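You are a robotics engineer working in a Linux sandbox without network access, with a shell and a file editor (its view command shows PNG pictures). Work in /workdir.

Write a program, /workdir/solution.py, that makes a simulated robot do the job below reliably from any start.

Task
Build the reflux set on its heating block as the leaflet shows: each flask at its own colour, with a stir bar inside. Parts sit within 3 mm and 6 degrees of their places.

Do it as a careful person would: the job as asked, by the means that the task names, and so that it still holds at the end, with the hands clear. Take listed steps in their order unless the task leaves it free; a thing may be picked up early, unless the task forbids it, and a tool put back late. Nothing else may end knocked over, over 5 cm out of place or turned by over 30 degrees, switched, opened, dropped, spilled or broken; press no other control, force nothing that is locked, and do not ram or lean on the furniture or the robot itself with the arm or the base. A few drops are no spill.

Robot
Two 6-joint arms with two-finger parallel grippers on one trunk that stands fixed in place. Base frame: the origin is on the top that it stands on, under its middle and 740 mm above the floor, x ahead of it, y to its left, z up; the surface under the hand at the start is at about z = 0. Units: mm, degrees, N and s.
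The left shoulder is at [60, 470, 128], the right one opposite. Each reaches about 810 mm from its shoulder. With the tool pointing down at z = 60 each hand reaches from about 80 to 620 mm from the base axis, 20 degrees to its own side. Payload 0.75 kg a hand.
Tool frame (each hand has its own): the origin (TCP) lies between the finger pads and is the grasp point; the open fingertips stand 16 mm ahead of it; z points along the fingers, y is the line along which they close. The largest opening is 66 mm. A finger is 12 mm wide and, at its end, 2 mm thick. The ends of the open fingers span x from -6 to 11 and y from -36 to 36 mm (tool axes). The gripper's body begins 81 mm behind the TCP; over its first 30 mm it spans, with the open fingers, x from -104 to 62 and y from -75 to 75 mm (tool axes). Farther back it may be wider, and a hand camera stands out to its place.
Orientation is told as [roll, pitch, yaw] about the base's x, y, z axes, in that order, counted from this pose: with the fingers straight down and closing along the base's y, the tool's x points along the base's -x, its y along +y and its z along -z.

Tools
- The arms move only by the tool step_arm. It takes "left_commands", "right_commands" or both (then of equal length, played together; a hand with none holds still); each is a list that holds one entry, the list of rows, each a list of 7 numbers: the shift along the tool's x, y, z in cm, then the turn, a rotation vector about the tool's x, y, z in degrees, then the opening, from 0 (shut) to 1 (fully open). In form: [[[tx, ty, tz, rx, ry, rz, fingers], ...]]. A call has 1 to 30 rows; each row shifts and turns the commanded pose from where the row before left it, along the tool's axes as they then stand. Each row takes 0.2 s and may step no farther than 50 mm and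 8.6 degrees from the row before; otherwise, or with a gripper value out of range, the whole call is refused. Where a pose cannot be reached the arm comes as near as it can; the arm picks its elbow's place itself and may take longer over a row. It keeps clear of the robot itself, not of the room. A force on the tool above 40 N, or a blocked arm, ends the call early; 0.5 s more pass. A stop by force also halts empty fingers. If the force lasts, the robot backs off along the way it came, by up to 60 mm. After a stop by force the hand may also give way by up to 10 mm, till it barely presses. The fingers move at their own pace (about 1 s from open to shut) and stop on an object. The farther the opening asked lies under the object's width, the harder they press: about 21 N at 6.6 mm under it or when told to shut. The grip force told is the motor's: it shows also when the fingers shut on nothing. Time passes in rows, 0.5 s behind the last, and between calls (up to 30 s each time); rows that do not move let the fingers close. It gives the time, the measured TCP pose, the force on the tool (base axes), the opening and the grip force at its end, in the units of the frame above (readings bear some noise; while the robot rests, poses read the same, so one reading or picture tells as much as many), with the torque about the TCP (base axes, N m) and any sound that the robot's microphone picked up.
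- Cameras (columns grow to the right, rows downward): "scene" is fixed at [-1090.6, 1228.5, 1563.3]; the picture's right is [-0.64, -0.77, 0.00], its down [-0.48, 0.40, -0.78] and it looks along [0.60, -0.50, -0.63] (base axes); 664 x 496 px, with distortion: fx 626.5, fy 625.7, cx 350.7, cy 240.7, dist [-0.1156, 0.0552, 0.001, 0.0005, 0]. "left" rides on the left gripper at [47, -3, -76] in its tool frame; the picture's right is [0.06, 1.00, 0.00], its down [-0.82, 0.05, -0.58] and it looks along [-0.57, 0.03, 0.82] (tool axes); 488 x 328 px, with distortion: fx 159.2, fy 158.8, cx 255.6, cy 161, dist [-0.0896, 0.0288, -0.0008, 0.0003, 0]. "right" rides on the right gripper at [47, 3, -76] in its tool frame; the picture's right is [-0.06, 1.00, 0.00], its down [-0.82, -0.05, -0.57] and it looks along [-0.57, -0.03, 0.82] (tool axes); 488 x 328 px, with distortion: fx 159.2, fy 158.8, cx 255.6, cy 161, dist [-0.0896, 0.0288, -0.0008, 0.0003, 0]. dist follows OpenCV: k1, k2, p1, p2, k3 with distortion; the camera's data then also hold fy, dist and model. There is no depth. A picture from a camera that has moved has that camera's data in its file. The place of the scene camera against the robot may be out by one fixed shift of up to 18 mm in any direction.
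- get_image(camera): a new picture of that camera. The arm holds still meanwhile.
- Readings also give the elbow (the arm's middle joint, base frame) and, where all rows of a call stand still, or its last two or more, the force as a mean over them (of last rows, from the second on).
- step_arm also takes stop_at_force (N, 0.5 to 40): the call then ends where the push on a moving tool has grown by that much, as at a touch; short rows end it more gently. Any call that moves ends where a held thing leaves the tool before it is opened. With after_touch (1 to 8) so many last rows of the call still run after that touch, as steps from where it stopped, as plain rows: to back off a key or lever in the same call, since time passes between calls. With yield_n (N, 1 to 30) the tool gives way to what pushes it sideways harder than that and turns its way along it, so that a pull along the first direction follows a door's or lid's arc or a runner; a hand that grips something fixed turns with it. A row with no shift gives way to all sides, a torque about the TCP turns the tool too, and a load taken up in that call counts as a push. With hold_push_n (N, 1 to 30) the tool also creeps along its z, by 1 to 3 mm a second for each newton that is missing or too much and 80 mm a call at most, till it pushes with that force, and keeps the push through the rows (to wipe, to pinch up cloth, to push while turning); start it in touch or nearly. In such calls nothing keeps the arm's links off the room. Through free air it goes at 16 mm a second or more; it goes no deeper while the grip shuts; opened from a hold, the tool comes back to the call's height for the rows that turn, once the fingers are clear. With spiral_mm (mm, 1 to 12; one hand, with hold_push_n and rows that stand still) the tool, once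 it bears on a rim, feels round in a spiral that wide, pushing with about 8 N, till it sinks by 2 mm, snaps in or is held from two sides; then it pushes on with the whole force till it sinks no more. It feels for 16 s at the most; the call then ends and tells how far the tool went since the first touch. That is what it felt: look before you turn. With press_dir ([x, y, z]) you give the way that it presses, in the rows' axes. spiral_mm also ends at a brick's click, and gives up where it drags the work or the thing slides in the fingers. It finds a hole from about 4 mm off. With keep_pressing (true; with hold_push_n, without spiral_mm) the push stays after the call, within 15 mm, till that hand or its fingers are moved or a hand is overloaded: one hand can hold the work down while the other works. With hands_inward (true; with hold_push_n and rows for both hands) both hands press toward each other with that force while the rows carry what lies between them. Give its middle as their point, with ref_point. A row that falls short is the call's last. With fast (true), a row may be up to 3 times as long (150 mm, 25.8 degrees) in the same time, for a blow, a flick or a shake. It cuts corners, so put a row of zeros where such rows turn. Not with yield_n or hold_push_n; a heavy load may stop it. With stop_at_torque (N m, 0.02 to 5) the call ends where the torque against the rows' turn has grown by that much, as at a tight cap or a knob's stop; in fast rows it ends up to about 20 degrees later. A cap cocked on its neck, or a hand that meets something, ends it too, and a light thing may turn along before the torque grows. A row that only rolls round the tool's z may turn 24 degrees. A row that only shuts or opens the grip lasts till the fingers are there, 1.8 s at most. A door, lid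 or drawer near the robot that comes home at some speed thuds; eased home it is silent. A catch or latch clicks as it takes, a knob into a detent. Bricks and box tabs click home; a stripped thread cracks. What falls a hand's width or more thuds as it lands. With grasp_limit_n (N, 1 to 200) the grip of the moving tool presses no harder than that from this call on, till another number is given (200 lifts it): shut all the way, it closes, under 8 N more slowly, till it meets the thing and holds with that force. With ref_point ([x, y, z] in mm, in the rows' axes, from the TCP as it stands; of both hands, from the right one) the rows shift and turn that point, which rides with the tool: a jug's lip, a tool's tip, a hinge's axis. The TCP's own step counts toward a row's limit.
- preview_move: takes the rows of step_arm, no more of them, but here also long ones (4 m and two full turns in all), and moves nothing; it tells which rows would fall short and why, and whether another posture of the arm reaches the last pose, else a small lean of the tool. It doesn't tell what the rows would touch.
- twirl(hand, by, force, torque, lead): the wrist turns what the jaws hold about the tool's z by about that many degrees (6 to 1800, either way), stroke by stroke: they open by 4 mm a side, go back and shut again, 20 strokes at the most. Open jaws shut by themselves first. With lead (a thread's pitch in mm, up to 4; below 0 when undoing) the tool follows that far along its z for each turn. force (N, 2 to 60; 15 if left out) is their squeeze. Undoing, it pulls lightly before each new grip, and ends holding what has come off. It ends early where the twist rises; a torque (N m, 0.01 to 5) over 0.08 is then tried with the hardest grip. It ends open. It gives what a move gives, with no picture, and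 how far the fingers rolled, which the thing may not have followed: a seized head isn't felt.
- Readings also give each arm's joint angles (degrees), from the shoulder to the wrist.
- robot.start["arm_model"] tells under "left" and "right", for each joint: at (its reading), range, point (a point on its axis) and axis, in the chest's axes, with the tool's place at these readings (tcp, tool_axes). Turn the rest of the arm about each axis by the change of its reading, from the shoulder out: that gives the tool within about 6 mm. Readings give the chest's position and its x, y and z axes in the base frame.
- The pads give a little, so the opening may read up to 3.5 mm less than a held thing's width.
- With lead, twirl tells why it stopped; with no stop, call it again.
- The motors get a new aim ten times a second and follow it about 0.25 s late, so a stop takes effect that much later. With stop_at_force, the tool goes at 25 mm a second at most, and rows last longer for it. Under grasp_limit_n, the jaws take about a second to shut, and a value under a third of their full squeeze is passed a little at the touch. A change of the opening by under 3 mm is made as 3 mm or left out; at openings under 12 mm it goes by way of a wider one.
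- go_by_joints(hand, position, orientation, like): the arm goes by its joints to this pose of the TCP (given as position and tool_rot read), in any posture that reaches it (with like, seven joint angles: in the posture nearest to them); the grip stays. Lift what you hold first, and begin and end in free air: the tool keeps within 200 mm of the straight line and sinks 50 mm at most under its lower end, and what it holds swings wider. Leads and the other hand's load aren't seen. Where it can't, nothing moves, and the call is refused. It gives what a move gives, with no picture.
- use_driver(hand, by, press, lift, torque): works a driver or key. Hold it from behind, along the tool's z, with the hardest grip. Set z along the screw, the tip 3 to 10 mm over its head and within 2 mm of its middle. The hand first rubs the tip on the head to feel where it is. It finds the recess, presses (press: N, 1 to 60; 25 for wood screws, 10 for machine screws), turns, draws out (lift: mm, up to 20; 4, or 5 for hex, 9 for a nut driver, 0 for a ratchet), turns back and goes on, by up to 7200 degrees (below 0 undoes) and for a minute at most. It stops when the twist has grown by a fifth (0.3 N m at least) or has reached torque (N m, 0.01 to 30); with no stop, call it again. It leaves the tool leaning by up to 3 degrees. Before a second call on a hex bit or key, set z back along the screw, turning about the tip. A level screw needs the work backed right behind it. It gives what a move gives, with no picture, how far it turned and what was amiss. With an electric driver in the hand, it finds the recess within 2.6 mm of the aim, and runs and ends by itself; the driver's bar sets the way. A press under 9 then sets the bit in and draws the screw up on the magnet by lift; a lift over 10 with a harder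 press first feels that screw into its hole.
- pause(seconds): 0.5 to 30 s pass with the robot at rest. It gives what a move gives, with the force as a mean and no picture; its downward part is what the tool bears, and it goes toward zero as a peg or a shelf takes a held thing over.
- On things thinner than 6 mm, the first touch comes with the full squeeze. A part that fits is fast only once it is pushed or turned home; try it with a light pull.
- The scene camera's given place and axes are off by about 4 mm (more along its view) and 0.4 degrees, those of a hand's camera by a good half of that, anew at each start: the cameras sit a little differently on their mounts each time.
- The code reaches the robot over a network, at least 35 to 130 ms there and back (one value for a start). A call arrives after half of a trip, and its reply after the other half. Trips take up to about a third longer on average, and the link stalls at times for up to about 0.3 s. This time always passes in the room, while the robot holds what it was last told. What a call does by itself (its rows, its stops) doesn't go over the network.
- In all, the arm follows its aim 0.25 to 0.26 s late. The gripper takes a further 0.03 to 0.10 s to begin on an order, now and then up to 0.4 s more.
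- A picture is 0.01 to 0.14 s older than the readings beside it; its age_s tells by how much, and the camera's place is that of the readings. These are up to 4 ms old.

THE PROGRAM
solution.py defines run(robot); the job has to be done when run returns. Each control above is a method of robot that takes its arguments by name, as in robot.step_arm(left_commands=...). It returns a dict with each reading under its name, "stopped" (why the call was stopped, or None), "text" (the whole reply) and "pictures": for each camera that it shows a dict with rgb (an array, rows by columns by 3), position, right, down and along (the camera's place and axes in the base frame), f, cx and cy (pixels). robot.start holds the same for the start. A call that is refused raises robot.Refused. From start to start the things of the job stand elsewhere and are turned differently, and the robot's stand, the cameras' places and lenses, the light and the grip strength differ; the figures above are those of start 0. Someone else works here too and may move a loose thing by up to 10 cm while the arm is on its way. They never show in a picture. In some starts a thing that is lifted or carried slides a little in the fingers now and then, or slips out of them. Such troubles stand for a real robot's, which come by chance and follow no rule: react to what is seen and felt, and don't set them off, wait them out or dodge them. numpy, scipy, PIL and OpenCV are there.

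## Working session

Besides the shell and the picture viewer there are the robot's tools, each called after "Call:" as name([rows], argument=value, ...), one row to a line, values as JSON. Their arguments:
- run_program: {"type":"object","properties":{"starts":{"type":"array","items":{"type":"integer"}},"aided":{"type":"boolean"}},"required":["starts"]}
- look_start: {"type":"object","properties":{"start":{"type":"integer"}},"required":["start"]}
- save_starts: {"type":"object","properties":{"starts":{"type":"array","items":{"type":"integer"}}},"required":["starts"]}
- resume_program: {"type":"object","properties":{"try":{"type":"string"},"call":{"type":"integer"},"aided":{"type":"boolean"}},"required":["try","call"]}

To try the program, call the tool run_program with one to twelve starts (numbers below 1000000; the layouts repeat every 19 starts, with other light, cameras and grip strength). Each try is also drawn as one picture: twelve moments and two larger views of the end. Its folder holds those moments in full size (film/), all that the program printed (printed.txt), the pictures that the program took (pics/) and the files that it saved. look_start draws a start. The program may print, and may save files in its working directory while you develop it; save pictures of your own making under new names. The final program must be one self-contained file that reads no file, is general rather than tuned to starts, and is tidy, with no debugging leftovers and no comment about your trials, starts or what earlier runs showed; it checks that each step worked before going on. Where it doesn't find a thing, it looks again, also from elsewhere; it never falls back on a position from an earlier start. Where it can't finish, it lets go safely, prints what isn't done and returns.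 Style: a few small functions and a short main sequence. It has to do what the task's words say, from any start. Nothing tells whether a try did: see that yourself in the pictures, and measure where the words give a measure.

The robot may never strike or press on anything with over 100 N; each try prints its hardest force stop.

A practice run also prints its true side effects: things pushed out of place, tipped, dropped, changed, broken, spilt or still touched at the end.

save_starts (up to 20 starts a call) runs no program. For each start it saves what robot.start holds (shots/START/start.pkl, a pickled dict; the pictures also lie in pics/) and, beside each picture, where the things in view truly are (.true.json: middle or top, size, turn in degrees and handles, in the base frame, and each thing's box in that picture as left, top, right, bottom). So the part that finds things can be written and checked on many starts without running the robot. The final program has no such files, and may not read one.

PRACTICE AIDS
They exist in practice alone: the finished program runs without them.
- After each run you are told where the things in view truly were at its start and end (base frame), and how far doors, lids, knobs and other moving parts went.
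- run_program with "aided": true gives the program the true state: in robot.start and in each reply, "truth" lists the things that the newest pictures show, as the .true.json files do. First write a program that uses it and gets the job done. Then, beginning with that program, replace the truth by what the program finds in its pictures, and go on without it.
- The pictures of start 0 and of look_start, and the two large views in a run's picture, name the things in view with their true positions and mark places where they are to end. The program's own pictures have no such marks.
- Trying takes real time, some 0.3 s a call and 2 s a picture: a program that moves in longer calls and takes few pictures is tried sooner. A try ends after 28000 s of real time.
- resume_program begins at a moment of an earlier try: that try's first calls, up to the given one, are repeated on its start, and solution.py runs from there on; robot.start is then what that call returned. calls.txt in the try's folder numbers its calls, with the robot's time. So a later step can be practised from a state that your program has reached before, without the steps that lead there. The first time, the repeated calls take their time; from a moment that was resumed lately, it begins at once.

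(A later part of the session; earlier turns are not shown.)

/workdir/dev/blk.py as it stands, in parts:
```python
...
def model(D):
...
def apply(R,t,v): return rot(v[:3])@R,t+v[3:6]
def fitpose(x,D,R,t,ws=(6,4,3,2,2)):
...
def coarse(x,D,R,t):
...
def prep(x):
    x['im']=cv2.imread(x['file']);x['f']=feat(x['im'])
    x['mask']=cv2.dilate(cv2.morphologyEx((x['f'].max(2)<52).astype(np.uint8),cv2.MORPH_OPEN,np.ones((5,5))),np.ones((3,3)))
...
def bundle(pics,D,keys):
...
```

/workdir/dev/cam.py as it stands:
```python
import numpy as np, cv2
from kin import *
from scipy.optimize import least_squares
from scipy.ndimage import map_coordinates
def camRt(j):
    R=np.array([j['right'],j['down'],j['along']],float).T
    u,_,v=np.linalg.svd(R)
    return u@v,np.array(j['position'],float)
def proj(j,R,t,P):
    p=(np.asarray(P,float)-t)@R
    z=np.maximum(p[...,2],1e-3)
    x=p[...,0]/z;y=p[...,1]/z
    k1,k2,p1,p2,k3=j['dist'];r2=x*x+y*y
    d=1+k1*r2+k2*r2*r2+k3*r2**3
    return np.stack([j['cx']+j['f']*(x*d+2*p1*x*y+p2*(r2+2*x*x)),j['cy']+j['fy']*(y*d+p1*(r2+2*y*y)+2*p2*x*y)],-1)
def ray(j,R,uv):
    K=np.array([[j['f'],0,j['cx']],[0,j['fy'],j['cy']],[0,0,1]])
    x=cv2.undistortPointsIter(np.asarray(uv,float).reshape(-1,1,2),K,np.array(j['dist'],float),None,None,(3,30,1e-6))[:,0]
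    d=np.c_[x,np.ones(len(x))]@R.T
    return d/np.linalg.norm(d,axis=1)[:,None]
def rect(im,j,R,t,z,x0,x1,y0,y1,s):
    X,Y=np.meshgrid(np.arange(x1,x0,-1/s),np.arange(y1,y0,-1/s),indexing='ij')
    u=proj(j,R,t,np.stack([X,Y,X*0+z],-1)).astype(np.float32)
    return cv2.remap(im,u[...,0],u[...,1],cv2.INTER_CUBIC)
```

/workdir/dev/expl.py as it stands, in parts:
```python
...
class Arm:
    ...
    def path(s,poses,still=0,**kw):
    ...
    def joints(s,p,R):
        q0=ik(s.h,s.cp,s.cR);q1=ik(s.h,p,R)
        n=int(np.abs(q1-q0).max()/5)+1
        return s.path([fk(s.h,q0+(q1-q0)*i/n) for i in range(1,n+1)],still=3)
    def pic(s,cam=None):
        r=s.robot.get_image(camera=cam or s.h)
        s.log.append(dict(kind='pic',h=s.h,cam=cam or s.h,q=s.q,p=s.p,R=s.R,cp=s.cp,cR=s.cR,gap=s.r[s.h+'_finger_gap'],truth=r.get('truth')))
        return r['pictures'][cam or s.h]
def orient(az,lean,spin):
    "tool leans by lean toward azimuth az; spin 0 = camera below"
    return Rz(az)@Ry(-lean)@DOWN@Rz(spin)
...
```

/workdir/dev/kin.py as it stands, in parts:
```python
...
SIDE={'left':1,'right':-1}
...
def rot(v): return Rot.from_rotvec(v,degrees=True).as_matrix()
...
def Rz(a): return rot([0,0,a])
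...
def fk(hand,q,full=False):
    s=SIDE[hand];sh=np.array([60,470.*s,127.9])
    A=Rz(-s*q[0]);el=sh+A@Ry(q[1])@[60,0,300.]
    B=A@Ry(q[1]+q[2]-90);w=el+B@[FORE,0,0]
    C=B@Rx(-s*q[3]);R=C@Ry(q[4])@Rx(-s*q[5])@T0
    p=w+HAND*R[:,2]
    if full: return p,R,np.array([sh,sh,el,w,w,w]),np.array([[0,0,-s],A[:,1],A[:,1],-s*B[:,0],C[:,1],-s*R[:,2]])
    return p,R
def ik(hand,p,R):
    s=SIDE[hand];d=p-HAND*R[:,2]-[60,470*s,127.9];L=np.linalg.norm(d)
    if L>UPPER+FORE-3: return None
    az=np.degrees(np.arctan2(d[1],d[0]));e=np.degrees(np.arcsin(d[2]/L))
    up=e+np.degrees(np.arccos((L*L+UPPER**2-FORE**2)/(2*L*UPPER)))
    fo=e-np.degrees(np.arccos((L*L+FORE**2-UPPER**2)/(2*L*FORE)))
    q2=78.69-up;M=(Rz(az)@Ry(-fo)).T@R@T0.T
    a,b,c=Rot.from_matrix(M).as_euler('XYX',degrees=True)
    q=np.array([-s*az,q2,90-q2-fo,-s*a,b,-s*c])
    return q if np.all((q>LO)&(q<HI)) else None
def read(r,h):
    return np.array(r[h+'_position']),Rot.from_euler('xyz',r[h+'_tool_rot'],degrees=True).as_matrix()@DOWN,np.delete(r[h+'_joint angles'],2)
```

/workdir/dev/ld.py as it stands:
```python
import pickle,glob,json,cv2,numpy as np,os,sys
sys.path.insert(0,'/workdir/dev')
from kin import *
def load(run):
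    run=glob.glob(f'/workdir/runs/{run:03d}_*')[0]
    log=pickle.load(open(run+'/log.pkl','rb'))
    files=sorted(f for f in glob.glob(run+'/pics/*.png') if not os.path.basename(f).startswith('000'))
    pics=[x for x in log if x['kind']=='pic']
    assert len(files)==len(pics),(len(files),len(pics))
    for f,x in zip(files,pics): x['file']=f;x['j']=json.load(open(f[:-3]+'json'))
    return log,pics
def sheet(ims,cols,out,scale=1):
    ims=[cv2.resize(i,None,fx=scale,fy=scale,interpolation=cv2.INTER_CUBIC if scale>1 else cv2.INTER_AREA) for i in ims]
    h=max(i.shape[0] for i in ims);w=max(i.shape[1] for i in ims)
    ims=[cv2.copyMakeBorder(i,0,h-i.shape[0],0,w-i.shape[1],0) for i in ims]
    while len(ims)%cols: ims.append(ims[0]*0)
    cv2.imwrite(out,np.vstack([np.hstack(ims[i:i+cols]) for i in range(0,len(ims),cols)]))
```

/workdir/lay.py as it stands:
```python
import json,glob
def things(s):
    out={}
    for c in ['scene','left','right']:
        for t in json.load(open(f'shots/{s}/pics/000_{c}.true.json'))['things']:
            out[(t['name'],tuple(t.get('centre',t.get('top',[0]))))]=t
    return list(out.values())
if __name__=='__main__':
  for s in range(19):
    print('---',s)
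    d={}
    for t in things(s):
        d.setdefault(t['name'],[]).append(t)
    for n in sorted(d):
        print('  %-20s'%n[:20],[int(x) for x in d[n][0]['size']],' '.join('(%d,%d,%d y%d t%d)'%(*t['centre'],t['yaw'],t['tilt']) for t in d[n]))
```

```bash
cd /workdir/dev; sed -i "s|    run=glob.glob(f'/workdir/runs/{run:03d}_\*')\[0\]|    run=glob.glob(f'/workdir/runs/{run:03d}_start{start}')[0]|; s|def load(run):|def load(run,start='*'):|" ld.py
cat > blk2.py <<'E'
from blk import *
D=dict(h=62,pitch=68,rw=21.9,x0=-38,x1=38,y0=-101.6,y1=108,lw=15.8,lx=-26.4,lf=-38.7,lz=46.7,ye=-137.3,h2=58,hb=32,bx0=-60,bx1=60,by0=-146,by1=124,hy=-118,hx=0,hr=2.8)
B=json.load(open('blocks.json'));ALL={}
for run,s in[(3,1),(5,3),(5,9),(5,12)]:
    log,pics=load(run,s)
    for x in pics:
        prep(x);R,t=camRt(x['j']);t=t-[*B[str(s)][:2],0]
        x['pose']=fitpose(x,D,*coarse(x,D,R,t));x['s']=s;x['B']=B[str(s)]
    ALL[s]=pics
    print(s,[x['good'] for x in pics])
pics=[x for s in ALL for x in ALL[s] if x['good']>80 and x['good']>.75*x['tot']]
keys=[k for k in D if k not in('h','pitch','hy','hx','hr')]
for it in range(4):
    D=bundle(pics,D,keys)
    for x in pics: x['pose']=fitpose(x,D,*x['pose'],ws=(4,2) if it<2 else (2,))
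print({k:float(v) for k,v in D.items()},len(pics))
pickle.dump((D,[{k:v for k,v in x.items() if k not in('im','f','mask')} for x in pics]),open('fitall.pkl','wb'))
E
time python3 blk2.py
cat > kerr2.py <<'E'
from blk import *
np.set_printoptions(precision=2,suppress=True,linewidth=170)
D,pics=pickle.load(open('fitall.pkl','rb'));P=model(D)[0]
def grav(h,q):
    p,R,pts,ax=fk(h,q,True)
    m=[(1,0.8,(pts[1]+pts[2])/2),(2,.35,pts[2]*.65+pts[3]*.35),(3,.45,pts[2]*.2+pts[3]*.8),(4,.12,pts[4]+R[:,2]*40),(5,.7,p+R@[-10,0,-95])]
    return np.array([sum(np.cross(c-pts[j],[0,0,-9.81*w])@ax[j] for i,w,c in m if i>=j)/1000 for j in range(6)])
for x in pics:
    R,t=x['pose'];k=x['wt']>0
    f=lambda v:((proj(x['j'],*apply(R,t,v),P[k])-x['m'][k])*x['n'][k]).sum(1)
    r=f(np.zeros(6));W=x['wt'][k]/np.sqrt(1+(r/.5)**2)
    A=np.array([(f(e*.01)-r)/.01 for e in np.eye(6)]).T*W[:,None]
    C=np.linalg.inv(A.T@A/k.sum())*.1**2+np.diag([.02]*3+[.1]*3)**2
    x['L']=np.linalg.cholesky(np.linalg.inv(C)).T
    if x['cam']!='scene': x['g']=grav(x['h'],x['q'])
for s in(1,3,9,12):
  for h in SIDE:
    X=[x for x in pics if x['cam']==h and x['s']==s]
    print('==',s,h,len(X))
    def res(v,use,out=False):
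        v=v*use;r=[]
        for x in X:
            q=x['q']+v[10:16]+v[16:22]*x['g']+v[22:28]*np.tanh(x['g']/.05)
            p0,R0=fk(h,x['q']);p,R=fk(h,q);Rc,tc=camRt(x['j'])
            Rc=R@rot(v[4:7])@R0.T@Rc;tc=p+R@(R0.T@(tc-p0)+v[7:10])
            Rc=Rz(-v[3])@Rc;tc=Rz(-v[3])@(tc-[x['B'][0]+v[0],x['B'][1]+v[1],62+v[2]])/(1+v[28]/100)+[0,0,62]
            e=np.r_[Rot.from_matrix(Rc@x['pose'][0].T).as_rotvec(degrees=True),tc-x['pose'][1]]
            r.append(e if out else x['L']@e)
        r=np.array(r)
        return r if out else np.r_[r.ravel(),v/np.r_[30,30,10,3,.3,.3,.3,3,3,3,[3]*6,[1]*6,[1]*6,3]]
    for name,idx in[('offs',[*range(16),28]),('+grav',[*range(22),28]),('+back',range(29))]:
        use=np.zeros(29);use[list(idx)]=1
        o=least_squares(res,np.zeros(29),args=(use,),loss='soft_l1');r=res(o.x,use,True)
        v=o.x*use
        print(name,'cost %.0f'%o.cost,'mad',np.median(np.abs(r),0)*1.48,'blk',v[:4],v[28:],'mount',v[4:10],'\n       off',v[10:16],'g',v[17:22],'b',v[23:28])
E
time python3 kerr2.py
```

```text
1 [341, 270, 244, 287, 265, 224, 366, 288, 344, 326, 275, 265, 294, 362, 305, 242, 322, 284, 230, 310, 244, 292, 315, 311, 256, 311, 307, 262, 289, 202, 229, 289, 342, 64, 207, 244, 228, 361, 351, 347, 352, 323, 307, 344, 269, 284, 278, 307, 332, 211, 229, 340, 250, 212, 313, 355, 322, 269, 307, 349, 187, 279, 176, 275, 323, 295, 263, 256, 310, 307, 239, 254, 301]
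3 [367, 337, 272, 341, 308, 176, 226, 171, 270, 260, 301, 243, 215, 273, 175, 237, 284, 335, 313, 293, 282, 340, 239, 327, 229, 369, 153, 307, 320, 314, 311, 348, 215, 291, 326, 305, 254, 210, 268, 361, 310, 350, 372, 273, 310, 288, 231, 200, 228, 227, 292, 323, 355, 310, 268, 224, 345, 322, 254, 265, 227]
9 [109, 281, 284, 329, 322, 319, 326, 229, 248, 338, 362, 299, 281, 285, 363, 347, 347, 256, 247, 303, 332, 202, 155, 278, 175, 345, 213, 200, 230, 253, 307, 298, 260, 224, 295, 215, 309, 243, 280, 252, 292, 347, 358, 339, 277, 264, 153, 220, 354, 278, 263, 190, 313, 241, 265, 284, 239, 269, 361, 349, 300]
12 [314, 291, 321, 261, 213, 216, 308, 218, 218, 286, 175, 286, 329, 326, 221, 280, 209, 364, 308, 332, 266, 277, 247, 224, 319, 321, 310, 324, 383, 279, 331, 377, 279, 340, 200, 196, 253, 339, 295, 291, 318, 204, 259, 132, 238, 223, 241, 253, 273, 256, 285, 226, 296, 236, 257, 238, 78, 210, 201, 296, 349]
{'h': 62.0, 'pitch': 68.0, 'rw': 21.89, 'x0': -37.83, 'x1': 37.87, 'y0': -101.5, 'y1': 108.06, 'lw': 15.85, 'lx': -26.31, 'lf': -38.59, 'lz': 46.58, 'ye': -137.18, 'h2': 57.99, 'hb': 32.3, 'bx0': -59.84, 'bx1': 60.07, 'by0': -146.98, 'by1': 123.0, 'hy': -118.0, 'hx': 0.0, 'hr': 2.8} 251
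== 1 left 35
offs cost 23 mad [0.17 0.36 0.07 1.39 0.62 0.4 ] blk [11.19 -8.12  1.98  0.18] [-0.12] mount [-0.04 -0.15  0.02 -1.81 -1.76  2.48] 
       off [ 0.73  0.07 -0.46 -2.87 -1.19 -1.06] g [ 0. -0.  0.  0.  0.] b [ 0.  0. -0.  0.  0.]
+grav cost 22 mad [0.16 0.33 0.07 1.16 0.54 0.43] blk [10.91 -7.82  1.28  0.19] [-0.14] mount [-0.05 -0.18  0.02 -1.81 -1.78  3.31] 
       off [ 0.73 -0.02 -0.09 -2.84 -1.2  -1.04] g [ 0.   -0.07  0.27  0.16 -0.07] b [ 0.  0. -0.  0.  0.]
+back cost 21 mad [0.16 0.29 0.07 1.07 0.5  0.4 ] blk [10.87 -7.87  1.09  0.2 ] [-0.15] mount [-0.04 -0.18  0.02 -1.82 -1.76  3.45] 
       off [ 0.73 -0.01 -0.22 -2.83 -1.2  -1.04] g [ 0.   -0.03  0.39  0.08  0.01] b [-0.   -0.02 -0.02  0.02 -0.02]
== 1 right 35
offs cost 22 mad [0.17 0.15 0.1  0.6  0.58 0.52] blk [-0.05 -8.24  1.48  0.39] [-0.13] mount [-0.11 -0.05  0.04  2.17 -1.08 -2.78] 
       off [-0.19 -0.24 -0.01  1.88  0.16  3.11] g [ 0.  0. -0. -0.  0.] b [ 0. -0. -0. -0.  0.]
+grav cost 22 mad [0.18 0.16 0.09 0.61 0.62 0.58] blk [-0.05 -8.27  1.34  0.39] [-0.15] mount [-0.11 -0.06  0.04  2.15 -1.08 -2.48] 
       off [-0.2  -0.33 -0.05  1.88  0.15  3.11] g [0.01 0.02 0.06 0.07 0.11] b [ 0. -0. -0. -0.  0.]
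+back cost 21 mad [0.18 0.15 0.09 0.63 0.61 0.55] blk [-0.05 -8.45  1.51  0.4 ] [-0.16] mount [-0.1  -0.06  0.04  2.16 -1.07 -2.49] 
       off [-0.2  -0.36  0.02  1.87  0.16  3.1 ] g [ 0.01  0.   -0.    0.11 -0.01] b [-0.04  0.    0.02 -0.02  0.01]
== 3 left 30
offs cost 41 mad [0.2  0.84 0.07 3.42 0.69 0.78] blk [ 1.61  4.42 -0.37 -0.56] [-0.11] mount [-0.03 -0.16  0.01  0.74 -0.74  0.25] 
       off [-0.26  0.54 -0.27  2.59 -1.02  0.08] g [ 0.  0.  0.  0. -0.] b [-0.  0.  0.  0. -0.]
+grav cost 41 mad [0.21 0.83 0.07 3.39 0.73 0.81] blk [ 1.65  4.41 -0.24 -0.57] [-0.09] mount [-0.03 -0.16  0.01  0.75 -0.74  0.12] 
       off [-0.26  0.55 -0.08  2.58 -1.03  0.07] g [-0.   -0.05 -0.05  0.04 -0.12] b [-0.  0.  0.  0. -0.]
+back cost 41 mad [0.22 0.83 0.07 3.36 0.73 0.82] blk [ 1.64  4.44 -0.23 -0.57] [-0.09] mount [-0.03 -0.17  0.01  0.77 -0.74  0.14] 
       off [-0.26  0.48 -0.07  2.58 -1.03  0.07] g [-0.   -0.05 -0.03  0.07 -0.03] b [ 0.05 -0.01 -0.   -0.01 -0.02]
== 3 right 30
offs cost 26 mad [0.17 0.29 0.06 1.1  0.46 0.8 ] blk [-0.09  6.01  0.71 -0.46] [-0.23] mount [-0.16 -0.01  0.02 -0.07 -1.01 -1.67] 
       off [ 0.19  0.41 -0.41 -2.08  1.95  1.57] g [-0.  0.  0.  0. -0.] b [ 0.  0.  0.  0. -0.]
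+grav cost 25 mad [0.16 0.28 0.05 1.04 0.45 0.88] blk [ 0.02  6.09  0.92 -0.45] [-0.21] mount [-0.16 -0.    0.02 -0.04 -0.98 -1.99] 
       off [ 0.19  0.51 -0.19 -2.1   1.96  1.56] g [-0.01 -0.07 -0.08  0.02  0.03] b [ 0.  0.  0. -0. -0.]
+back cost 25 mad [0.16 0.29 0.05 1.03 0.47 0.87] blk [ 0.03  6.09  0.96 -0.45] [-0.22] mount [-0.16 -0.    0.02 -0.05 -0.97 -2.05] 
       off [ 0.19  0.48 -0.2  -2.1   1.96  1.56] g [-0.01 -0.06 -0.09 -0.01  0.01] b [ 0.05 -0.02 -0.    0.01  0.01]
== 9 left 30
offs cost 26 mad [0.26 0.24 0.07 0.91 1.22 0.52] blk [ 10.72 -13.11   0.5    0.24] [0.] mount [-0.18 -0.21 -0.02  2.81  0.83 -1.9 ] 
       off [ 0.55 -0.03  0.47 -2.82  0.36  0.77] g [-0.  0. -0. -0. -0.] b [ 0.  0.  0. -0.  0.]
+grav cost 22 mad [0.19 0.28 0.06 1.11 0.91 0.42] blk [ 11.05 -13.68  -1.09   0.24] [0.04] mount [-0.19 -0.24 -0.01  2.89  0.78 -0.88] 
       off [ 0.56  0.31  0.24 -2.83  0.37  0.79] g [-0.03  0.02  0.17  0.17  0.45] b [ 0.  0.  0. -0.  0.]
+back cost 21 mad [0.2  0.28 0.06 1.12 0.88 0.4 ] blk [ 11.05 -13.66  -1.23   0.24] [0.04] mount [-0.18 -0.24 -0.02  2.88  0.81 -0.8 ] 
       off [ 0.56  0.27  0.22 -2.83  0.36  0.78] g [-0.03  0.02  0.21  0.25  0.11] b [ 0.03  0.02 -0.01 -0.02  0.04]
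== 9 right 30
offs cost 44 mad [0.12 0.91 0.05 3.48 0.35 1.02] blk [  8.   -15.38  -1.63   0.43] [-0.01] mount [-0.26 -0.18  0.01 -0.45 -0.1   3.29] 
       off [ 0.78  0.35  0.38 -1.15 -0.45  0.7 ] g [ 0.  0.  0.  0. -0.] b [-0. -0. -0. -0. -0.]
+grav cost 43 mad [0.14 0.87 0.04 3.33 0.31 1.03] blk [  8.11 -15.35  -1.44   0.44] [0.02] mount [-0.26 -0.18  0.01 -0.47 -0.1   3.09] 
       off [ 0.78  0.32  0.34 -1.17 -0.46  0.7 ] g [ 0.01  0.01 -0.07  0.03  0.06] b [-0. -0. -0. -0. -0.]
+back cost 42 mad [0.13 0.88 0.05 3.46 0.36 1.11] blk [  8.11 -15.4   -1.41   0.44] [0.01] mount [-0.25 -0.19  0.01 -0.39 -0.07  3.11] 
       off [ 0.78  0.27  0.36 -1.17 -0.46  0.69] g [ 0.01 -0.01 -0.04  0.15  0.  ] b [ 0.03  0.04 -0.01 -0.03 -0.02]
== 12 left 30
offs cost 37 mad [0.3  0.55 0.07 2.14 1.35 1.1 ] blk [ 2.69 12.77  0.81 -0.26] [-0.06] mount [-0.15  0.09 -0.03  2.4   1.41 -4.05] 
       off [ 0.43  0.38 -0.29 -0.5  -0.87  1.84] g [-0. -0. -0.  0. -0.] b [ 0. -0. -0.  0. -0.]
+grav cost 35 mad [0.27 0.58 0.07 2.33 1.12 1.14] blk [ 2.8  12.68 -0.13 -0.27] [-0.08] mount [-0.15  0.06 -0.03  2.47  1.36 -3.23] 
       off [ 0.42  0.47 -0.36 -0.49 -0.87  1.82] g [-0.01  0.01  0.18  0.16 -0.36] b [ 0. -0. -0.  0. -0.]
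+back cost 35 mad [0.27 0.56 0.07 2.32 1.19 1.15] blk [ 2.83 12.63 -0.18 -0.27] [-0.07] mount [-0.16  0.06 -0.03  2.52  1.36 -3.2 ] 
       off [ 0.42  0.43 -0.34 -0.49 -0.87  1.82] g [-0.01  0.01  0.19  0.21  0.01] b [ 0.05 -0.04 -0.   -0.01 -0.07]
== 12 right 27
offs cost 21 mad [0.12 0.27 0.1  1.34 0.5  0.55] blk [ 6.2  14.03  3.65 -0.05] [0.06] mount [-0.01  0.01  0.02 -1.59  2.22 -0.11] 
       off [ 0.1  -0.29 -0.34 -0.46 -1.32  4.05] g [ 0.  0. -0. -0.  0.] b [ 0.  0. -0.  0.  0.]
+grav cost 20 mad [0.12 0.25 0.09 1.32 0.49 0.61] blk [ 6.04 13.74  3.91 -0.06] [0.05] mount [-0.    0.01  0.02 -1.61  2.25 -0.13] 
       off [ 0.11 -0.46 -0.46 -0.45 -1.3   4.06] g [ 0.01  0.05  0.04 -0.09 -0.11] b [ 0.  0. -0.  0.  0.]
+back cost 20 mad [0.13 0.27 0.09 1.36 0.51 0.65] blk [ 6.06 13.8   3.79 -0.06] [0.05] mount [-0.01 -0.    0.02 -1.58  2.24 -0.07] 
       off [ 0.1  -0.41 -0.46 -0.45 -1.3   4.06] g [ 0.01  0.06  0.07 -0.07  0.03] b [-0.05 -0.05 -0.01 -0.01 -0.03]
real	1m12.389s
user	1m11.070s
sys	0m1.375s

real	1m29.662s
user	1m29.726s
sys	0m0.108s
```

```bash
cd /workdir/dev
python3 - <<'E'
from ld import *
np.set_printoptions(precision=2,suppress=True,linewidth=170)
import matplotlib
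E
cat > fric.py <<'E'
from ld import *
np.set_printoptions(precision=2,suppress=True,linewidth=170)
def grav(h,q):
    p,R,pts,ax=fk(h,q,True)
    m=[(1,0.8,(pts[1]+pts[2])/2),(2,.35,pts[2]*.65+pts[3]*.35),(3,.45,pts[2]*.2+pts[3]*.8),(4,.12,pts[4]+R[:,2]*40),(5,.7,p+R@[-10,0,-95])]
    return np.array([sum(np.cross(c-pts[j],[0,0,-9.81*w])@ax[j] for i,w,c in m if i>=j)/1000 for j in range(6)])
for s in (3,9,12):
    log,pics=load(5,s)
    for h in SIDE:
        M=[x for x in log if x['kind']=='move' and x['h']==h]
        qc=np.array([ik(h,x['cp'],x['cR']) for x in M]);qr=np.array([ik(h,*read(x['r'],h)[:2]) for x in M])
        e=(qr-qc)[1:];d=np.diff(qc,axis=0);g=np.array([grav(h,q) for q in qr[1:]])
        o=[]
        for j in range(6):
            k=np.abs(d[:,j])>3
            A=np.c_[np.ones(k.sum()),np.sign(d[k,j]),g[k,j]];c=np.linalg.lstsq(A,e[k,j],rcond=None)[0]
            o.append('%5.2f %5.2f %5.2f (%.2f)'%(*c,np.std(e[k,j]-A@c)))
        print(s,h[0],' | '.join(o))
E
python3 fric.py
cat > ../solution.py <<'E'
import sys,os
sys.path.insert(0,'/workdir/dev')
from expl import *
def run(robot):
    log=[];a=Arm(robot,'right',log);h='right'
    a.r=robot.start
    a.joints(np.array([260,20,200.]),orient(70,50,0))
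    q0=ik(h,a.cp,a.cR)
    def go(q,still=0,tag=''):
        r=a.path([fk(h,q)],still=still);log[-1]['qc']=q.copy();log[-1]['tag']=tag
    for i in range(5): go(q0,5,'wait')
    for k in [.1]*12+[-.1]*24+[.3]*8+[-.3]*8+[0]*4:
        q0=q0+k;go(q0)
    pickle.dump(log,open('log.pkl','wb'))
E
```

```text
Traceback (most recent call last):
  File "<stdin>", line 3, in <module>
ModuleNotFoundError: No module named 'matplotlib'
Traceback (most recent call last):
  File "/workdir/dev/fric.py", line 11, in <module>
    qc=np.array([ik(h,x['cp'],x['cR']) for x in M]);qr=np.array([ik(h,*read(x['r'],h)[:2]) for x in M])
                                                       ~~~~~~~~^^^^^^^^^^^^^^^^^^^^^^^^^^^^^^^^^^^^^^^^
ValueError: setting an array element with a sequence. The requested array has an inhomogeneous shape after 1 dimensions. The detected shape was (33,) + inhomogeneous part.
```

Call:
run_program(starts=[3])

```text
start 3: the program ran to its end; ended at 57 s after 62 calls; force stops 0; side effects: none; picture: runs/006_start3/film.png
truly, at the start (base frame, mm): red-banded flask middle [451.0, 269.0, 34.0], turned -56.0 degrees; short stir bar middle [137.0, 324.0, 4.0], turned -168.0 degrees; air condenser middle [419.0, -150.0, 70.0], turned -121.0 degrees; guard tube middle [352.0, -327.0, 34.0], turned -28.0 degrees; blue-banded flask middle [375.0, 370.0, 34.0], turned -124.0 degrees; short stir bar middle [388.0, 234.0, 4.0], turned -89.0 degrees; air condenser middle [390.0, -197.0, 70.0], turned -121.0 degrees; guard tube middle [240.0, -306.0, 34.0], turned 110.0 degrees; green-banded flask middle [372.0, 300.0, 34.0], turned -74.0 degrees; short stir bar middle [202.0, 231.0, 4.0], turned 25.0 degrees; air condenser middle [362.0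, -244.0, 70.0], turned -121.0 degrees; guard tube middle [439.0, -36.0, 34.0], turned 134.0 degrees; dial thermometer middle [198.0, -103.0, 9.0], turned -85.0 degrees; guard tube stand middle [268.0, -190.0, 17.0], turned -90.0 degrees; condenser stand middle [390.0, -197.0, 15.0], turned -121.0 degrees; stir bar stand middle [258.0, 350.0, 7.0], turned -90.0 degrees
truly, at the end (base frame, mm): red-banded flask middle [451.0, 269.0, 34.0], turned -56.0 degrees; short stir bar middle [137.0, 324.0, 4.0], turned -168.0 degrees; air condenser middle [419.0, -150.0, 70.0], turned -121.0 degrees; guard tube middle [352.0, -327.0, 34.0], turned -28.0 degrees; blue-banded flask middle [375.0, 370.0, 34.0], turned -124.0 degrees; short stir bar middle [388.0, 234.0, 4.0], turned -89.0 degrees; air condenser middle [390.0, -197.0, 70.0], turned -121.0 degrees; guard tube middle [240.0, -306.0, 34.0], turned 110.0 degrees; green-banded flask middle [372.0, 300.0, 34.0], turned -74.0 degrees; short stir bar middle [202.0, 231.0, 4.0], turned 25.0 degrees; air condenser middle [362.0, -244.0, 70.0], turned -121.0 degrees; guard tube middle [439.0, -36.0, 34.0], turned 134.0 degrees; dial thermometer middle [198.0, -103.0, 9.0], turned -85.0 degrees; guard tube stand middle [268.0, -190.0, 17.0], turned -90.0 degrees; stir bar stand middle [258.0, 350.0, 7.0], turned -90.0 degrees; condenser stand middle [390.0, -197.0, 15.0], turned -121.0 degrees
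```

```bash
cd /workdir/dev; sed -i 's/^def ik(hand,p,R):/def ik(hand,p,R,strict=True):/; s/    if L>UPPER+FORE-3: return None/    if L>UPPER+FORE-3 and strict: return None\n    L=min(L,UPPER+FORE-.01)/; s/    return q if np.all/    return q if not strict or np.all/' kin.py; sed -i "s/\[:2\]) for x in M/[:2],False) for x in M/; s/x\['cR'\]) for/x['cR'],False) for/" fric.py; python3 fric.py; python3 - <<'E'
from ld import *
np.set_printoptions(precision=2,suppress=True,linewidth=170)
log,_=load(6)
q0=log[1]['qc']
for x in log[1:]:
    p,R,q=read(x['r'],'right');print('%.1f'%(x['qc']-q0)[0],ik('right',p,R)-x['qc'],p-x['cp'],x['r']['right_wrist_force'])
E
```

```text
3 l -0.09 -0.16  0.00 (0.29) | -0.72 -0.50  0.16 (0.38) | -10.97 -0.48  2.80 (0.86) |  0.17  0.06 -1.19 (0.45) |  0.22 -0.15 -0.76 (0.46) | -0.17 -0.29 16.99 (0.47)
3 r -0.06 -0.19  0.00 (0.21) | -1.19 -0.63  0.20 (0.17) |  1.06 -0.31 -0.20 (0.38) | -0.11 -0.10  0.13 (0.26) | -0.02 -0.10  0.49 (0.38) | -0.07 -0.27  0.64 (0.25)
9 l  0.01 -0.13  0.00 (0.32) | -0.90 -0.54  0.17 (0.21) | -2.66 -0.39  0.71 (0.34) | -0.31 -0.35 -1.20 (0.39) |  0.13 -0.21 -0.51 (0.19) | -0.03 -0.28 -10.24 (0.45)
9 r  0.15 -0.14  0.00 (0.23) | -1.31 -0.68  0.20 (0.47) | -4.79 -0.52  1.28 (0.82) | -0.42  0.02 -0.12 (0.28) |  0.08 -0.20 -0.83 (0.42) |  0.13 -0.36  2.94 (0.32)
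12 l  0.13 -0.16  0.00 (0.18) | -0.56 -0.55  0.14 (0.20) | -5.31 -0.31  1.37 (0.30) | -0.10 -0.15 -0.84 (0.36) |  0.05 -0.18 -1.07 (0.30) | -0.11 -0.23  2.14 (0.37)
12 r  0.03 -0.17  0.00 (0.31) | -1.38 -0.56  0.25 (0.28) | -0.80 -0.27  0.21 (0.40) | -0.30 -0.26 -0.76 (0.36) |  0.15 -0.13  0.28 (0.41) |  0.04 -0.35  2.05 (0.36)
0.0 [-0.15  0.68 -0.12 -0.88  0.19  0.69] [ 2.59 -0.22 -6.08] [3.4, 9.4, -0.3]
0.0 [-0.13  0.65 -0.08 -0.92  0.18  0.74] [ 2.39 -0.32 -6.08] [3.4, 6.9, 0.4]
0.0 [-0.12  0.62 -0.06 -0.94  0.19  0.76] [ 2.29 -0.42 -5.98] [3.7, 7.5, -0.3]
0.0 [-0.1   0.59 -0.02 -0.98  0.18  0.81] [ 2.09 -0.52 -5.98] [2.4, 8.0, -0.1]
0.0 [-0.11  0.55  0.07 -0.71  0.04  0.49] [ 1.89 -0.52 -5.88] [3.7, 6.9, -0.5]
0.1 [-0.2   0.44 -0.04 -0.8  -0.13  0.39] [ 3.09 -0.29 -3.54] [2.7, 5.8, -0.5]
0.2 [-0.15  0.31 -0.08 -1.49  0.01  1.  ] [ 3.29 -0.75 -2.51] [4.0, 5.8, 1.4]
0.3 [-0.26  0.18 -0.17 -0.01  0.11 -0.24] [ 2.39 -0.31 -0.68] [1.9, 6.0, 1.3]
0.4 [-0.36  0.1   0.19 -0.08 -0.17 -0.39] [ 3.1  -1.55 -1.95] [3.0, 6.0, 0.9]
0.5 [-0.23  0.05  0.14 -0.71 -0.2   0.35] [ 2.91 -1.28 -1.13] [1.6, 1.5, -0.4]
0.6 [-0.26 -0.12  0.11 -0.67 -0.19  0.24] [ 3.03 -1.4   0.68] [0.8, 2.3, 0.7]
0.7 [-0.18 -0.2   0.03 -0.87 -0.25  0.62] [ 2.74 -0.92  2.1 ] [1.2, 3.8, 2.7]
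0.8 [-0.25 -0.29 -0.11 -0.58  0.1   0.26] [ 2.76 -1.22  3.1 ] [1.3, 0.9, 2.2]
0.9 [-0.27 -0.4  -0.1  -0.36  0.11 -0.08] [ 2.58 -1.32  4.01] [0.8, -0.7, 2.2]
1.0 [-0.24 -0.45 -0.09 -0.91  0.12  0.66] [ 3.01 -1.61  4.31] [1.5, -1.7, 1.6]
1.1 [-0.34 -0.58 -0.07 -0.21  0.07 -0.11] [ 2.94 -1.58  5.6 ] [0.5, 1.3, 3.5]
1.2 [-0.35 -0.59  0.08 -0.02 -0.07 -0.49] [ 2.77 -1.85  4.89] [1.4, 0.3, 2.5]
1.1 [-0.16 -0.5   0.26 -0.25 -0.05  0.05] [ 1.14 -1.98  2.7 ] [-1.2, -0.2, 1.4]
1.0 [-0.11 -0.4   0.33 -0.81  0.17  0.24] [ 1.11 -2.81  0.61] [0.3, -2.8, 1.5]
0.9 [-0.02 -0.29  0.38 -0.74  0.4   0.37] [-0.12 -3.02 -1.39] [-1.5, -5.7, -1.9]
0.8 [ 0.06 -0.21  0.54 -0.57  0.17  0.32] [-0.94 -2.72 -2.7 ] [-1.5, -3.9, -1.4]
0.7 [ 0.21 -0.1   0.6  -0.81  0.28  0.76] [-2.06 -2.72 -4.5 ] [-1.7, -2.5, -2.2]
0.6 [ 0.27 -0.02  0.7  -0.59 -0.09  0.38] [-2.57 -1.9  -5.02] [-1.5, 0.1, -1.1]
0.5 [ 0.28  0.04  0.63 -0.18  0.24  0.07] [-3.39 -1.98 -5.83] [-2.5, -3.7, -2.6]
0.4 [ 0.36  0.19  0.67 -0.96  0.12  0.76] [-3.   -1.85 -7.25] [-0.5, -2.1, -1.5]
0.3 [ 0.37  0.3   0.68 -0.52  0.32  0.16] [-3.81 -1.91 -8.78] [-2.2, -1.5, -3.6]
0.2 [ 0.2   0.36  0.58 -0.06  0.37  0.08] [-2.81 -1.85 -8.71] [-1.9, -1.3, -3.8]
0.1 [ 0.32  0.45  0.56 -0.05  0.09 -0.19] [-3.41 -0.69 -8.74] [-0.1, 2.4, -1.9]
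0.0 [ 0.42  0.53  0.61 -0.68  0.22  0.39] [ -3.71  -1.02 -10.28] [0.0, -0.3, -5.4]
-0.1 [ 0.38  0.63  0.54 -0.58 -0.    0.55] [ -3.1   -0.24 -10.02] [0.7, 1.7, -2.6]
-0.2 [ 0.37  0.69  0.54 -0.23  0.24  0.42] [ -3.69  -0.45 -11.27] [-1.6, -0.9, -6.5]
-0.3 [ 0.38  0.72  0.69 -0.07  0.17 -0.06] [ -4.08  -0.65 -12.41] [-0.4, 0.9, -4.9]
-0.4 [ 0.41  0.81  0.44 -0.7   0.27  0.3 ] [ -3.27  -0.05 -11.77] [0.2, 0.5, -5.1]
-0.5 [ 0.47  0.81  0.54 -0.72  0.26  0.5 ] [ -3.85  -0.13 -12.53] [0.9, 3.0, -3.5]
-0.6 [ 0.36  0.88  0.36 -0.57  0.59  0.63] [ -3.12  -0.3  -12.59] [-1.1, 2.1, -4.9]
-0.7 [ 0.34  0.82  0.39 -0.09  0.51 -0.2 ] [ -3.5   -0.07 -12.05] [1.4, 3.1, -3.3]
-0.8 [ 0.46  0.84  0.38 -1.28  0.52  0.87] [ -3.07  -0.22 -12.32] [-0.5, 0.0, -4.2]
-0.9 [ 0.51  0.82  0.5  -0.99  0.43  0.79] [ -3.93  -0.07 -12.79] [-0.8, 1.1, -5.6]
-1.0 [ 0.57  0.8   0.39 -1.14 -0.07  1.08] [ -3.6    1.4  -10.47] [1.5, 4.6, -2.5]
-1.1 [ 0.41  0.82  0.41 -0.51  0.3   0.28] [ -3.35   0.47 -11.75] [-1.4, 1.2, -5.1]
-1.2 [ 0.39  0.83  0.43 -0.99  0.51  0.55] [ -2.81  -0.24 -12.63] [1.6, 2.9, -3.7]
-0.9 [ 0.14  0.49  0.17  0.11 -0.07 -0.38] [-1.23  0.83 -5.69] [2.1, 6.8, 0.2]
-0.6 [-0.16  0.19  0.04 -0.72 -0.15  0.22] [ 2.38 -0.6  -1.79] [3.3, 5.0, 0.7]
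-0.3 [-0.41 -0.08  0.07 -0.08 -0.32 -0.33] [ 3.82 -1.25  1.09] [3.2, 3.5, 2.6]
0.0 [-0.11 -0.37 -0.15 -1.45 -0.16  1.1 ] [ 2.89 -0.82  4.72] [1.9, 1.4, 3.3]
0.3 [-0.18 -0.44 -0.3  -0.96  0.21  0.4 ] [ 2.69 -1.01  5.62] [1.4, -1.8, 2.6]
0.6 [-0.21 -0.4  -0.23 -0.85  0.01  0.39] [ 3.03 -0.8   5.18] [0.1, -0.5, 2.1]
0.9 [-0.23 -0.4  -0.23 -0.87 -0.09  0.41] [ 3.38 -0.62  5.41] [1.6, -0.6, 3.4]
1.2 [-0.37 -0.49 -0.3  -0.45  0.21 -0.23] [ 3.77 -1.15  6.09] [0.8, 0.2, 3.6]
0.9 [ 0.01 -0.21  0.11 -1.38  0.48  0.92] [ 0.78 -2.32 -0.29] [-0.8, -3.0, -0.3]
0.6 [ 0.27  0.12  0.29 -1.01  0.36  0.98] [-1.87 -1.4  -4.42] [-1.8, -2.5, -1.2]
0.3 [ 0.29  0.42  0.63 -0.1   0.26 -0.02] [-3.51 -1.51 -9.38] [-1.9, 0.0, -3.6]
0.0 [ 0.52  0.7   0.61 -1.04  0.25  0.92] [ -4.11  -0.72 -11.88] [0.1, -0.6, -4.6]
-0.3 [ 0.42  0.86  0.32 -0.52  0.57  0.13] [ -3.68  -0.05 -12.01] [0.2, 2.7, -4.1]
-0.6 [ 0.43  0.82  0.51 -0.52  0.48 -0.03] [ -3.92  -0.4  -12.89] [0.5, 1.6, -4.4]
-0.9 [ 0.44  0.7   0.69 -0.63 -0.03  0.48] [ -3.63  -0.07 -11.89] [0.4, 3.3, -3.5]
-1.2 [ 0.43  0.78  0.66 -0.46  0.29  0.38] [ -3.91  -0.24 -13.23] [0.6, 0.9, -5.0]
-1.2 [ 0.45  0.77  0.59 -0.79  0.34  0.71] [ -3.71  -0.24 -12.83] [0.3, 1.3, -5.1]
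-1.2 [ 0.45  0.71  0.62 -0.75  0.28  0.68] [ -3.71  -0.24 -12.33] [0.9, 1.5, -4.5]
-1.2 [ 0.44  0.72  0.55 -0.75  0.34  0.67] [ -3.61  -0.14 -12.03] [0.4, 0.9, -3.9]
-1.2 [ 0.46  0.72  0.5  -0.8   0.39  0.74] [ -3.71  -0.04 -11.73] [-0.1, 1.4, -3.7]
```

```bash
cd /workdir/dev; python3 - <<'E'
from ld import *
np.set_printoptions(precision=2,suppress=True,linewidth=170)
log,_=load(6)
q0=log[1]['qc'];print(q0)
for x in log[1:32]:
    p,R,q=read(x['r'],'right');print('%.1f'%(x['qc']-q0)[0],q-q0,ik('right',p,R)-q,Rot.from_matrix(x['cR'].T@R).as_rotvec(degrees=True),x['r']['t'])
E
```

```text
[ 66.9    5.97 101.82   6.24  22.37  -7.77]
0.0 [-0.2   0.73 -0.12 -0.84  0.23  0.57] [ 0.05 -0.05  0.   -0.03 -0.04  0.12] [ 0.4  0.8 -0. ] 6.1
0.0 [-0.1   0.73 -0.12 -0.84  0.23  0.57] [-0.02 -0.08  0.04 -0.07 -0.05  0.17] [ 0.4  0.8 -0. ] 7.9
0.0 [-0.1   0.63 -0.12 -0.84  0.23  0.57] [-0.02 -0.01  0.06 -0.09 -0.04  0.19] [ 0.4  0.8 -0. ] 9.7
0.0 [-0.1   0.63 -0.02 -0.84  0.13  0.57] [ 0.01 -0.04  0.   -0.13  0.05  0.24] [ 0.4  0.8 -0. ] 11.4
0.0 [-0.1   0.63 -0.02 -0.74  0.13  0.57] [-0.01 -0.08  0.09  0.04 -0.09 -0.08] [ 0.32  0.7  -0.07] 13.2
0.1 [-0.1   0.63 -0.02 -0.74  0.03  0.47] [ 0.   -0.1   0.09  0.04 -0.06  0.02] [ 0.46  0.31 -0.2 ] 13.9
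0.2 [-0.    0.63 -0.02 -1.24  0.33  1.07] [ 0.06 -0.12  0.14 -0.05 -0.12  0.13] [ 0.67  0.31 -0.27] 14.7
0.3 [-0.    0.53  0.08  0.26  0.43  0.07] [ 0.05 -0.05  0.05  0.04 -0.02 -0.01] [ 0.18  0.12 -0.08] 15.4
0.4 [ 0.1   0.53  0.58  0.36  0.23 -0.03] [-0.06 -0.03  0.01 -0.03  0.    0.04] [ 0.31  0.12 -0.21] 16.2
0.5 [ 0.3   0.53  0.58 -0.44  0.43  1.07] [-0.03  0.02  0.06  0.23 -0.13 -0.22] [ 0.47  0.02 -0.14] 16.9
0.6 [ 0.3   0.53  0.58 -0.04  0.53  0.77] [ 0.04 -0.06  0.13 -0.03 -0.12  0.07] [ 0.47 -0.18 -0.21] 17.7
0.7 [ 0.5   0.53  0.58 -0.34  0.53  1.47] [ 0.03 -0.04  0.15  0.17 -0.07 -0.15] [ 0.5  -0.38 -0.07] 18.6
0.8 [0.6  0.63 0.68 0.16 0.93 1.07] [-0.05 -0.12  0.01  0.06 -0.03 -0.01] [ 0.4  -0.28 -0.13] 19.6
0.9 [0.6  0.63 0.68 0.46 1.13 0.87] [ 0.04 -0.13  0.12  0.09 -0.12 -0.05] [ 0.33 -0.38 -0.25] 20.4
1.0 [0.8  0.63 0.88 0.16 1.23 1.47] [-0.04 -0.08  0.03 -0.06 -0.11  0.19] [ 0.52 -0.39 -0.04] 21.2
1.1 [0.8  0.63 0.98 0.86 1.23 0.97] [-0.03 -0.11  0.05  0.04 -0.06  0.02] [ 0.32 -0.59 -0.1 ] 22.0
1.2 [0.9  0.63 1.28 0.96 1.13 0.97] [-0.05 -0.02  0.    0.23  0.01 -0.26] [ 0.27 -0.58 -0.29] 22.7
1.1 [0.9  0.63 1.28 1.06 1.23 0.87] [ 0.04 -0.03  0.08 -0.21 -0.18  0.28] [ 0.22 -0.29 -0.09] 23.5
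1.0 [0.9  0.63 1.28 0.16 1.23 1.27] [-0.01 -0.03  0.05  0.04 -0.06 -0.03] [ 0.38  0.13 -0.43] 24.3
0.9 [0.9  0.63 1.28 0.16 1.23 1.27] [-0.02 -0.02  0.    0.01  0.07  0.  ] [ 0.26  0.53 -0.29] 25.0
0.8 [0.9  0.63 1.28 0.06 1.03 1.27] [-0.04 -0.04  0.06  0.17 -0.06 -0.15] [ 0.16  0.53 -0.23] 25.8
0.7 [0.9  0.63 1.28 0.06 1.03 1.27] [ 0.01 -0.03  0.02 -0.17 -0.05  0.19] [ 0.13  0.82 -0.1 ] 26.5
0.6 [0.9  0.63 1.18 0.06 0.63 0.87] [-0.03 -0.05  0.12 -0.05 -0.12  0.11] [ 0.03  0.63 -0.32] 27.3
0.5 [0.8  0.63 1.08 0.26 0.83 0.57] [-0.02 -0.09  0.05  0.06 -0.09 -0.  ] [-0.18  0.92 -0.25] 28.0
0.4 [ 0.8   0.63  0.98 -0.54  0.63  1.17] [-0.04 -0.04  0.09 -0.01 -0.11 -0.01] [ 0.07  1.02 -0.33] 28.8
0.3 [ 0.7   0.63  0.88 -0.34  0.63  0.57] [-0.03 -0.03  0.1   0.12 -0.01 -0.11] [-0.14  1.32 -0.53] 29.6
0.2 [0.4  0.63 0.68 0.06 0.63 0.37] [-0.   -0.07  0.1   0.09 -0.06 -0.09] [-0.2   1.31 -0.06] 30.3
0.1 [ 0.4   0.63  0.58  0.06  0.23 -0.13] [ 0.02 -0.08  0.08 -0.   -0.04  0.04] [-0.27  1.11 -0.4 ] 31.1
0.0 [ 0.4   0.63  0.58 -0.64  0.33  0.37] [ 0.02 -0.1   0.03 -0.03 -0.1   0.02] [-0.13  1.4  -0.46] 31.8
-0.1 [ 0.3   0.63  0.38 -0.64 -0.07  0.37] [-0.02 -0.11  0.06 -0.03 -0.03  0.07] [-0.12  1.19 -0.19] 32.7
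-0.2 [ 0.2   0.53  0.38 -0.44 -0.07  0.27] [-0.03 -0.04 -0.04  0.01  0.11 -0.05] [-0.28  1.49  0.01] 33.5
```

```bash
cd /workdir/dev
cat > close.py <<'E'
from expl import *
OFF={'left':np.array([-0.26,0.54,-0.27,2.59,-1.02,0.08]),'right':np.array([0.19,0.41,-0.41,-2.08,1.95,1.57])}
def goto(a,p,R,via=True):
    q=ik(a.h,np.array(p,float),R)
    if q is None: print('no ik',p);return False
    P,RR=fk(a.h,q-OFF[a.h])
    if via: a.joints(P,RR)
    else: a.path([(P,RR)],still=1)
    for i in range(2): a.path([(a.cp+(P-a.p)*1.2,a.cR)],still=2)
    return True
def run(robot):
    log=[];L,Rr=Arm(robot,'left',log),Arm(robot,'right',log)
    # gripper portraits
    goto(Rr,[250,-250,250],orient(90,30,0))
    for g in (1,.3):
      L.g=g
      for spin in (0,90,-90):
        goto(L,[250,130,170],orient(-90,0,spin));goto(Rr,[250,-40,260],orient(85,55,0));Rr.pic()
    L.g=1
    for g in(.45,.3,.12,0):
        L.g=g;L.path([],still=1);L.pic()
    L.g=1
    goto(Rr,[250,-300,250],orient(90,10,0))
    def views(a,c,az,lst):
        for lean,d,dz in lst:
            R=orient(az,lean,0);p=np.array(c)-d*np.array([np.cos(np.radians(az)),np.sin(np.radians(az)),0])+[0,0,dz]
            if goto(a,p,R,False): a.pic()
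    goto(L,[330,420,160],orient(-20,40,0))
    views(L,[375,370,0],-20,[(55,10,45),(55,0,60),(35,0,85),(0,0,95),(-20,0,100)])
    goto(L,[300,350,160],orient(-70,0,0))
    goto(L,[202,231,100],orient(-65,0,0))
    views(L,[202,231,0],-65,[(0,0,30),(20,0,30)])
    goto(L,[202,300,200],orient(-65,0,0))
    goto(Rr,[320,-350,170],orient(30,45,0))
    views(Rr,[352,-327,0],35,[(55,5,45),(55,-10,55),(35,0,80),(0,0,100),(-20,0,100)])
    goto(Rr,[340,-300,190],orient(50,45,0))
    views(Rr,[362,-244,0],50,[(55,30,135),(55,20,100),(35,0,150),(0,0,160)])
    goto(Rr,[200,-130,190],orient(50,20,0))
    goto(Rr,[198,-103,120],orient(0,0,0))
    views(Rr,[198,-103,0],0,[(0,0,60),(10,0,50)])
    goto(Rr,[198,-103,130],orient(0,0,0))
    goto(Rr,[305,-15,110],orient(70,20,0))
    views(Rr,[308,-12,0],70,[(20,0,85),(0,-30,90)])
    pickle.dump(log,open('log.pkl','wb'))
E
cat > ../solution.py <<'E'
import sys,os
sys.path.insert(0,'/workdir/dev')
from close import run
E
```

```text
(no output)
```

Call:
run_program(starts=[3], aided=true)

```text
start 3: the program ran to its end; ended at 223 s after 164 calls; force stops 1, the hardest at 72 N; side effects: none; picture: runs/007_start3/film.png
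truly, at the start (base frame, mm): red-banded flask middle [451.0, 269.0, 34.0], turned -56.0 degrees; short stir bar middle [137.0, 324.0, 4.0], turned -168.0 degrees; air condenser middle [419.0, -150.0, 70.0], turned -121.0 degrees; guard tube middle [352.0, -327.0, 34.0], turned -28.0 degrees; blue-banded flask middle [375.0, 370.0, 34.0], turned -124.0 degrees; short stir bar middle [388.0, 234.0, 4.0], turned -89.0 degrees; air condenser middle [390.0, -197.0, 70.0], turned -121.0 degrees; guard tube middle [240.0, -306.0, 34.0], turned 110.0 degrees; green-banded flask middle [372.0, 300.0, 34.0], turned -74.0 degrees; short stir bar middle [202.0, 231.0, 4.0], turned 25.0 degrees; air condenser middle [362.0, -244.0, 70.0], turned -121.0 degrees; guard tube middle [439.0, -36.0, 34.0], turned 134.0 degrees; dial thermometer middle [198.0, -103.0, 9.0], turned -85.0 degrees; guard tube stand middle [268.0, -190.0, 17.0], turned -90.0 degrees; condenser stand middle [390.0, -197.0, 15.0], turned -121.0 degrees; stir bar stand middle [258.0, 350.0, 7.0], turned -90.0 degrees
truly, at the end (base frame, mm): red-banded flask middle [451.0, 269.0, 34.0], turned -56.0 degrees; short stir bar middle [137.0, 324.0, 4.0], turned -168.0 degrees; air condenser middle [419.0, -150.0, 70.0], turned -121.0 degrees; guard tube middle [352.0, -327.0, 34.0], turned -28.0 degrees; blue-banded flask middle [375.0, 370.0, 34.0], turned -124.0 degrees; short stir bar middle [388.0, 234.0, 4.0], turned -89.0 degrees; air condenser middle [390.0, -197.0, 70.0], turned -121.0 degrees; guard tube middle [240.0, -306.0, 34.0], turned 110.0 degrees; green-banded flask middle [372.0, 300.0, 34.0], turned -74.0 degrees; short stir bar middle [202.0, 231.0, 4.0], turned 25.0 degrees; air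 condenser middle [362.0, -244.0, 70.0], turned -121.0 degrees; guard tube middle [439.0, -36.0, 34.0], turned 134.0 degrees; dial thermometer middle [198.0, -103.0, 9.0], turned -85.0 degrees; stir bar stand middle [258.0, 350.0, 7.0], turned -90.0 degrees; guard tube stand middle [268.0, -190.0, 17.0], turned -90.0 degrees; condenser stand middle [390.0, -197.0, 15.0], turned -121.0 degrees
no ik [365.60307379 373.42020143  45.        ]
STOP stopped in row 4 (left hand): the force on the tool passed its limit at 72 N (the readings are from after the stop); the commanded pose is now the measured one
```

```bash
cd /workdir/dev; python3 - <<'E'
from ld import *
log,pics=load(7);print(len(pics))
ims=[cv2.imread(x['file'])[::-1,::-1] for x in pics]
sheet([i[20:290,130:340] for i in ims[:6]],3,'../v/a.png',2.2)
sheet(ims[6:10],2,'../v/b.png',1.2)
E
```

```text
29
```

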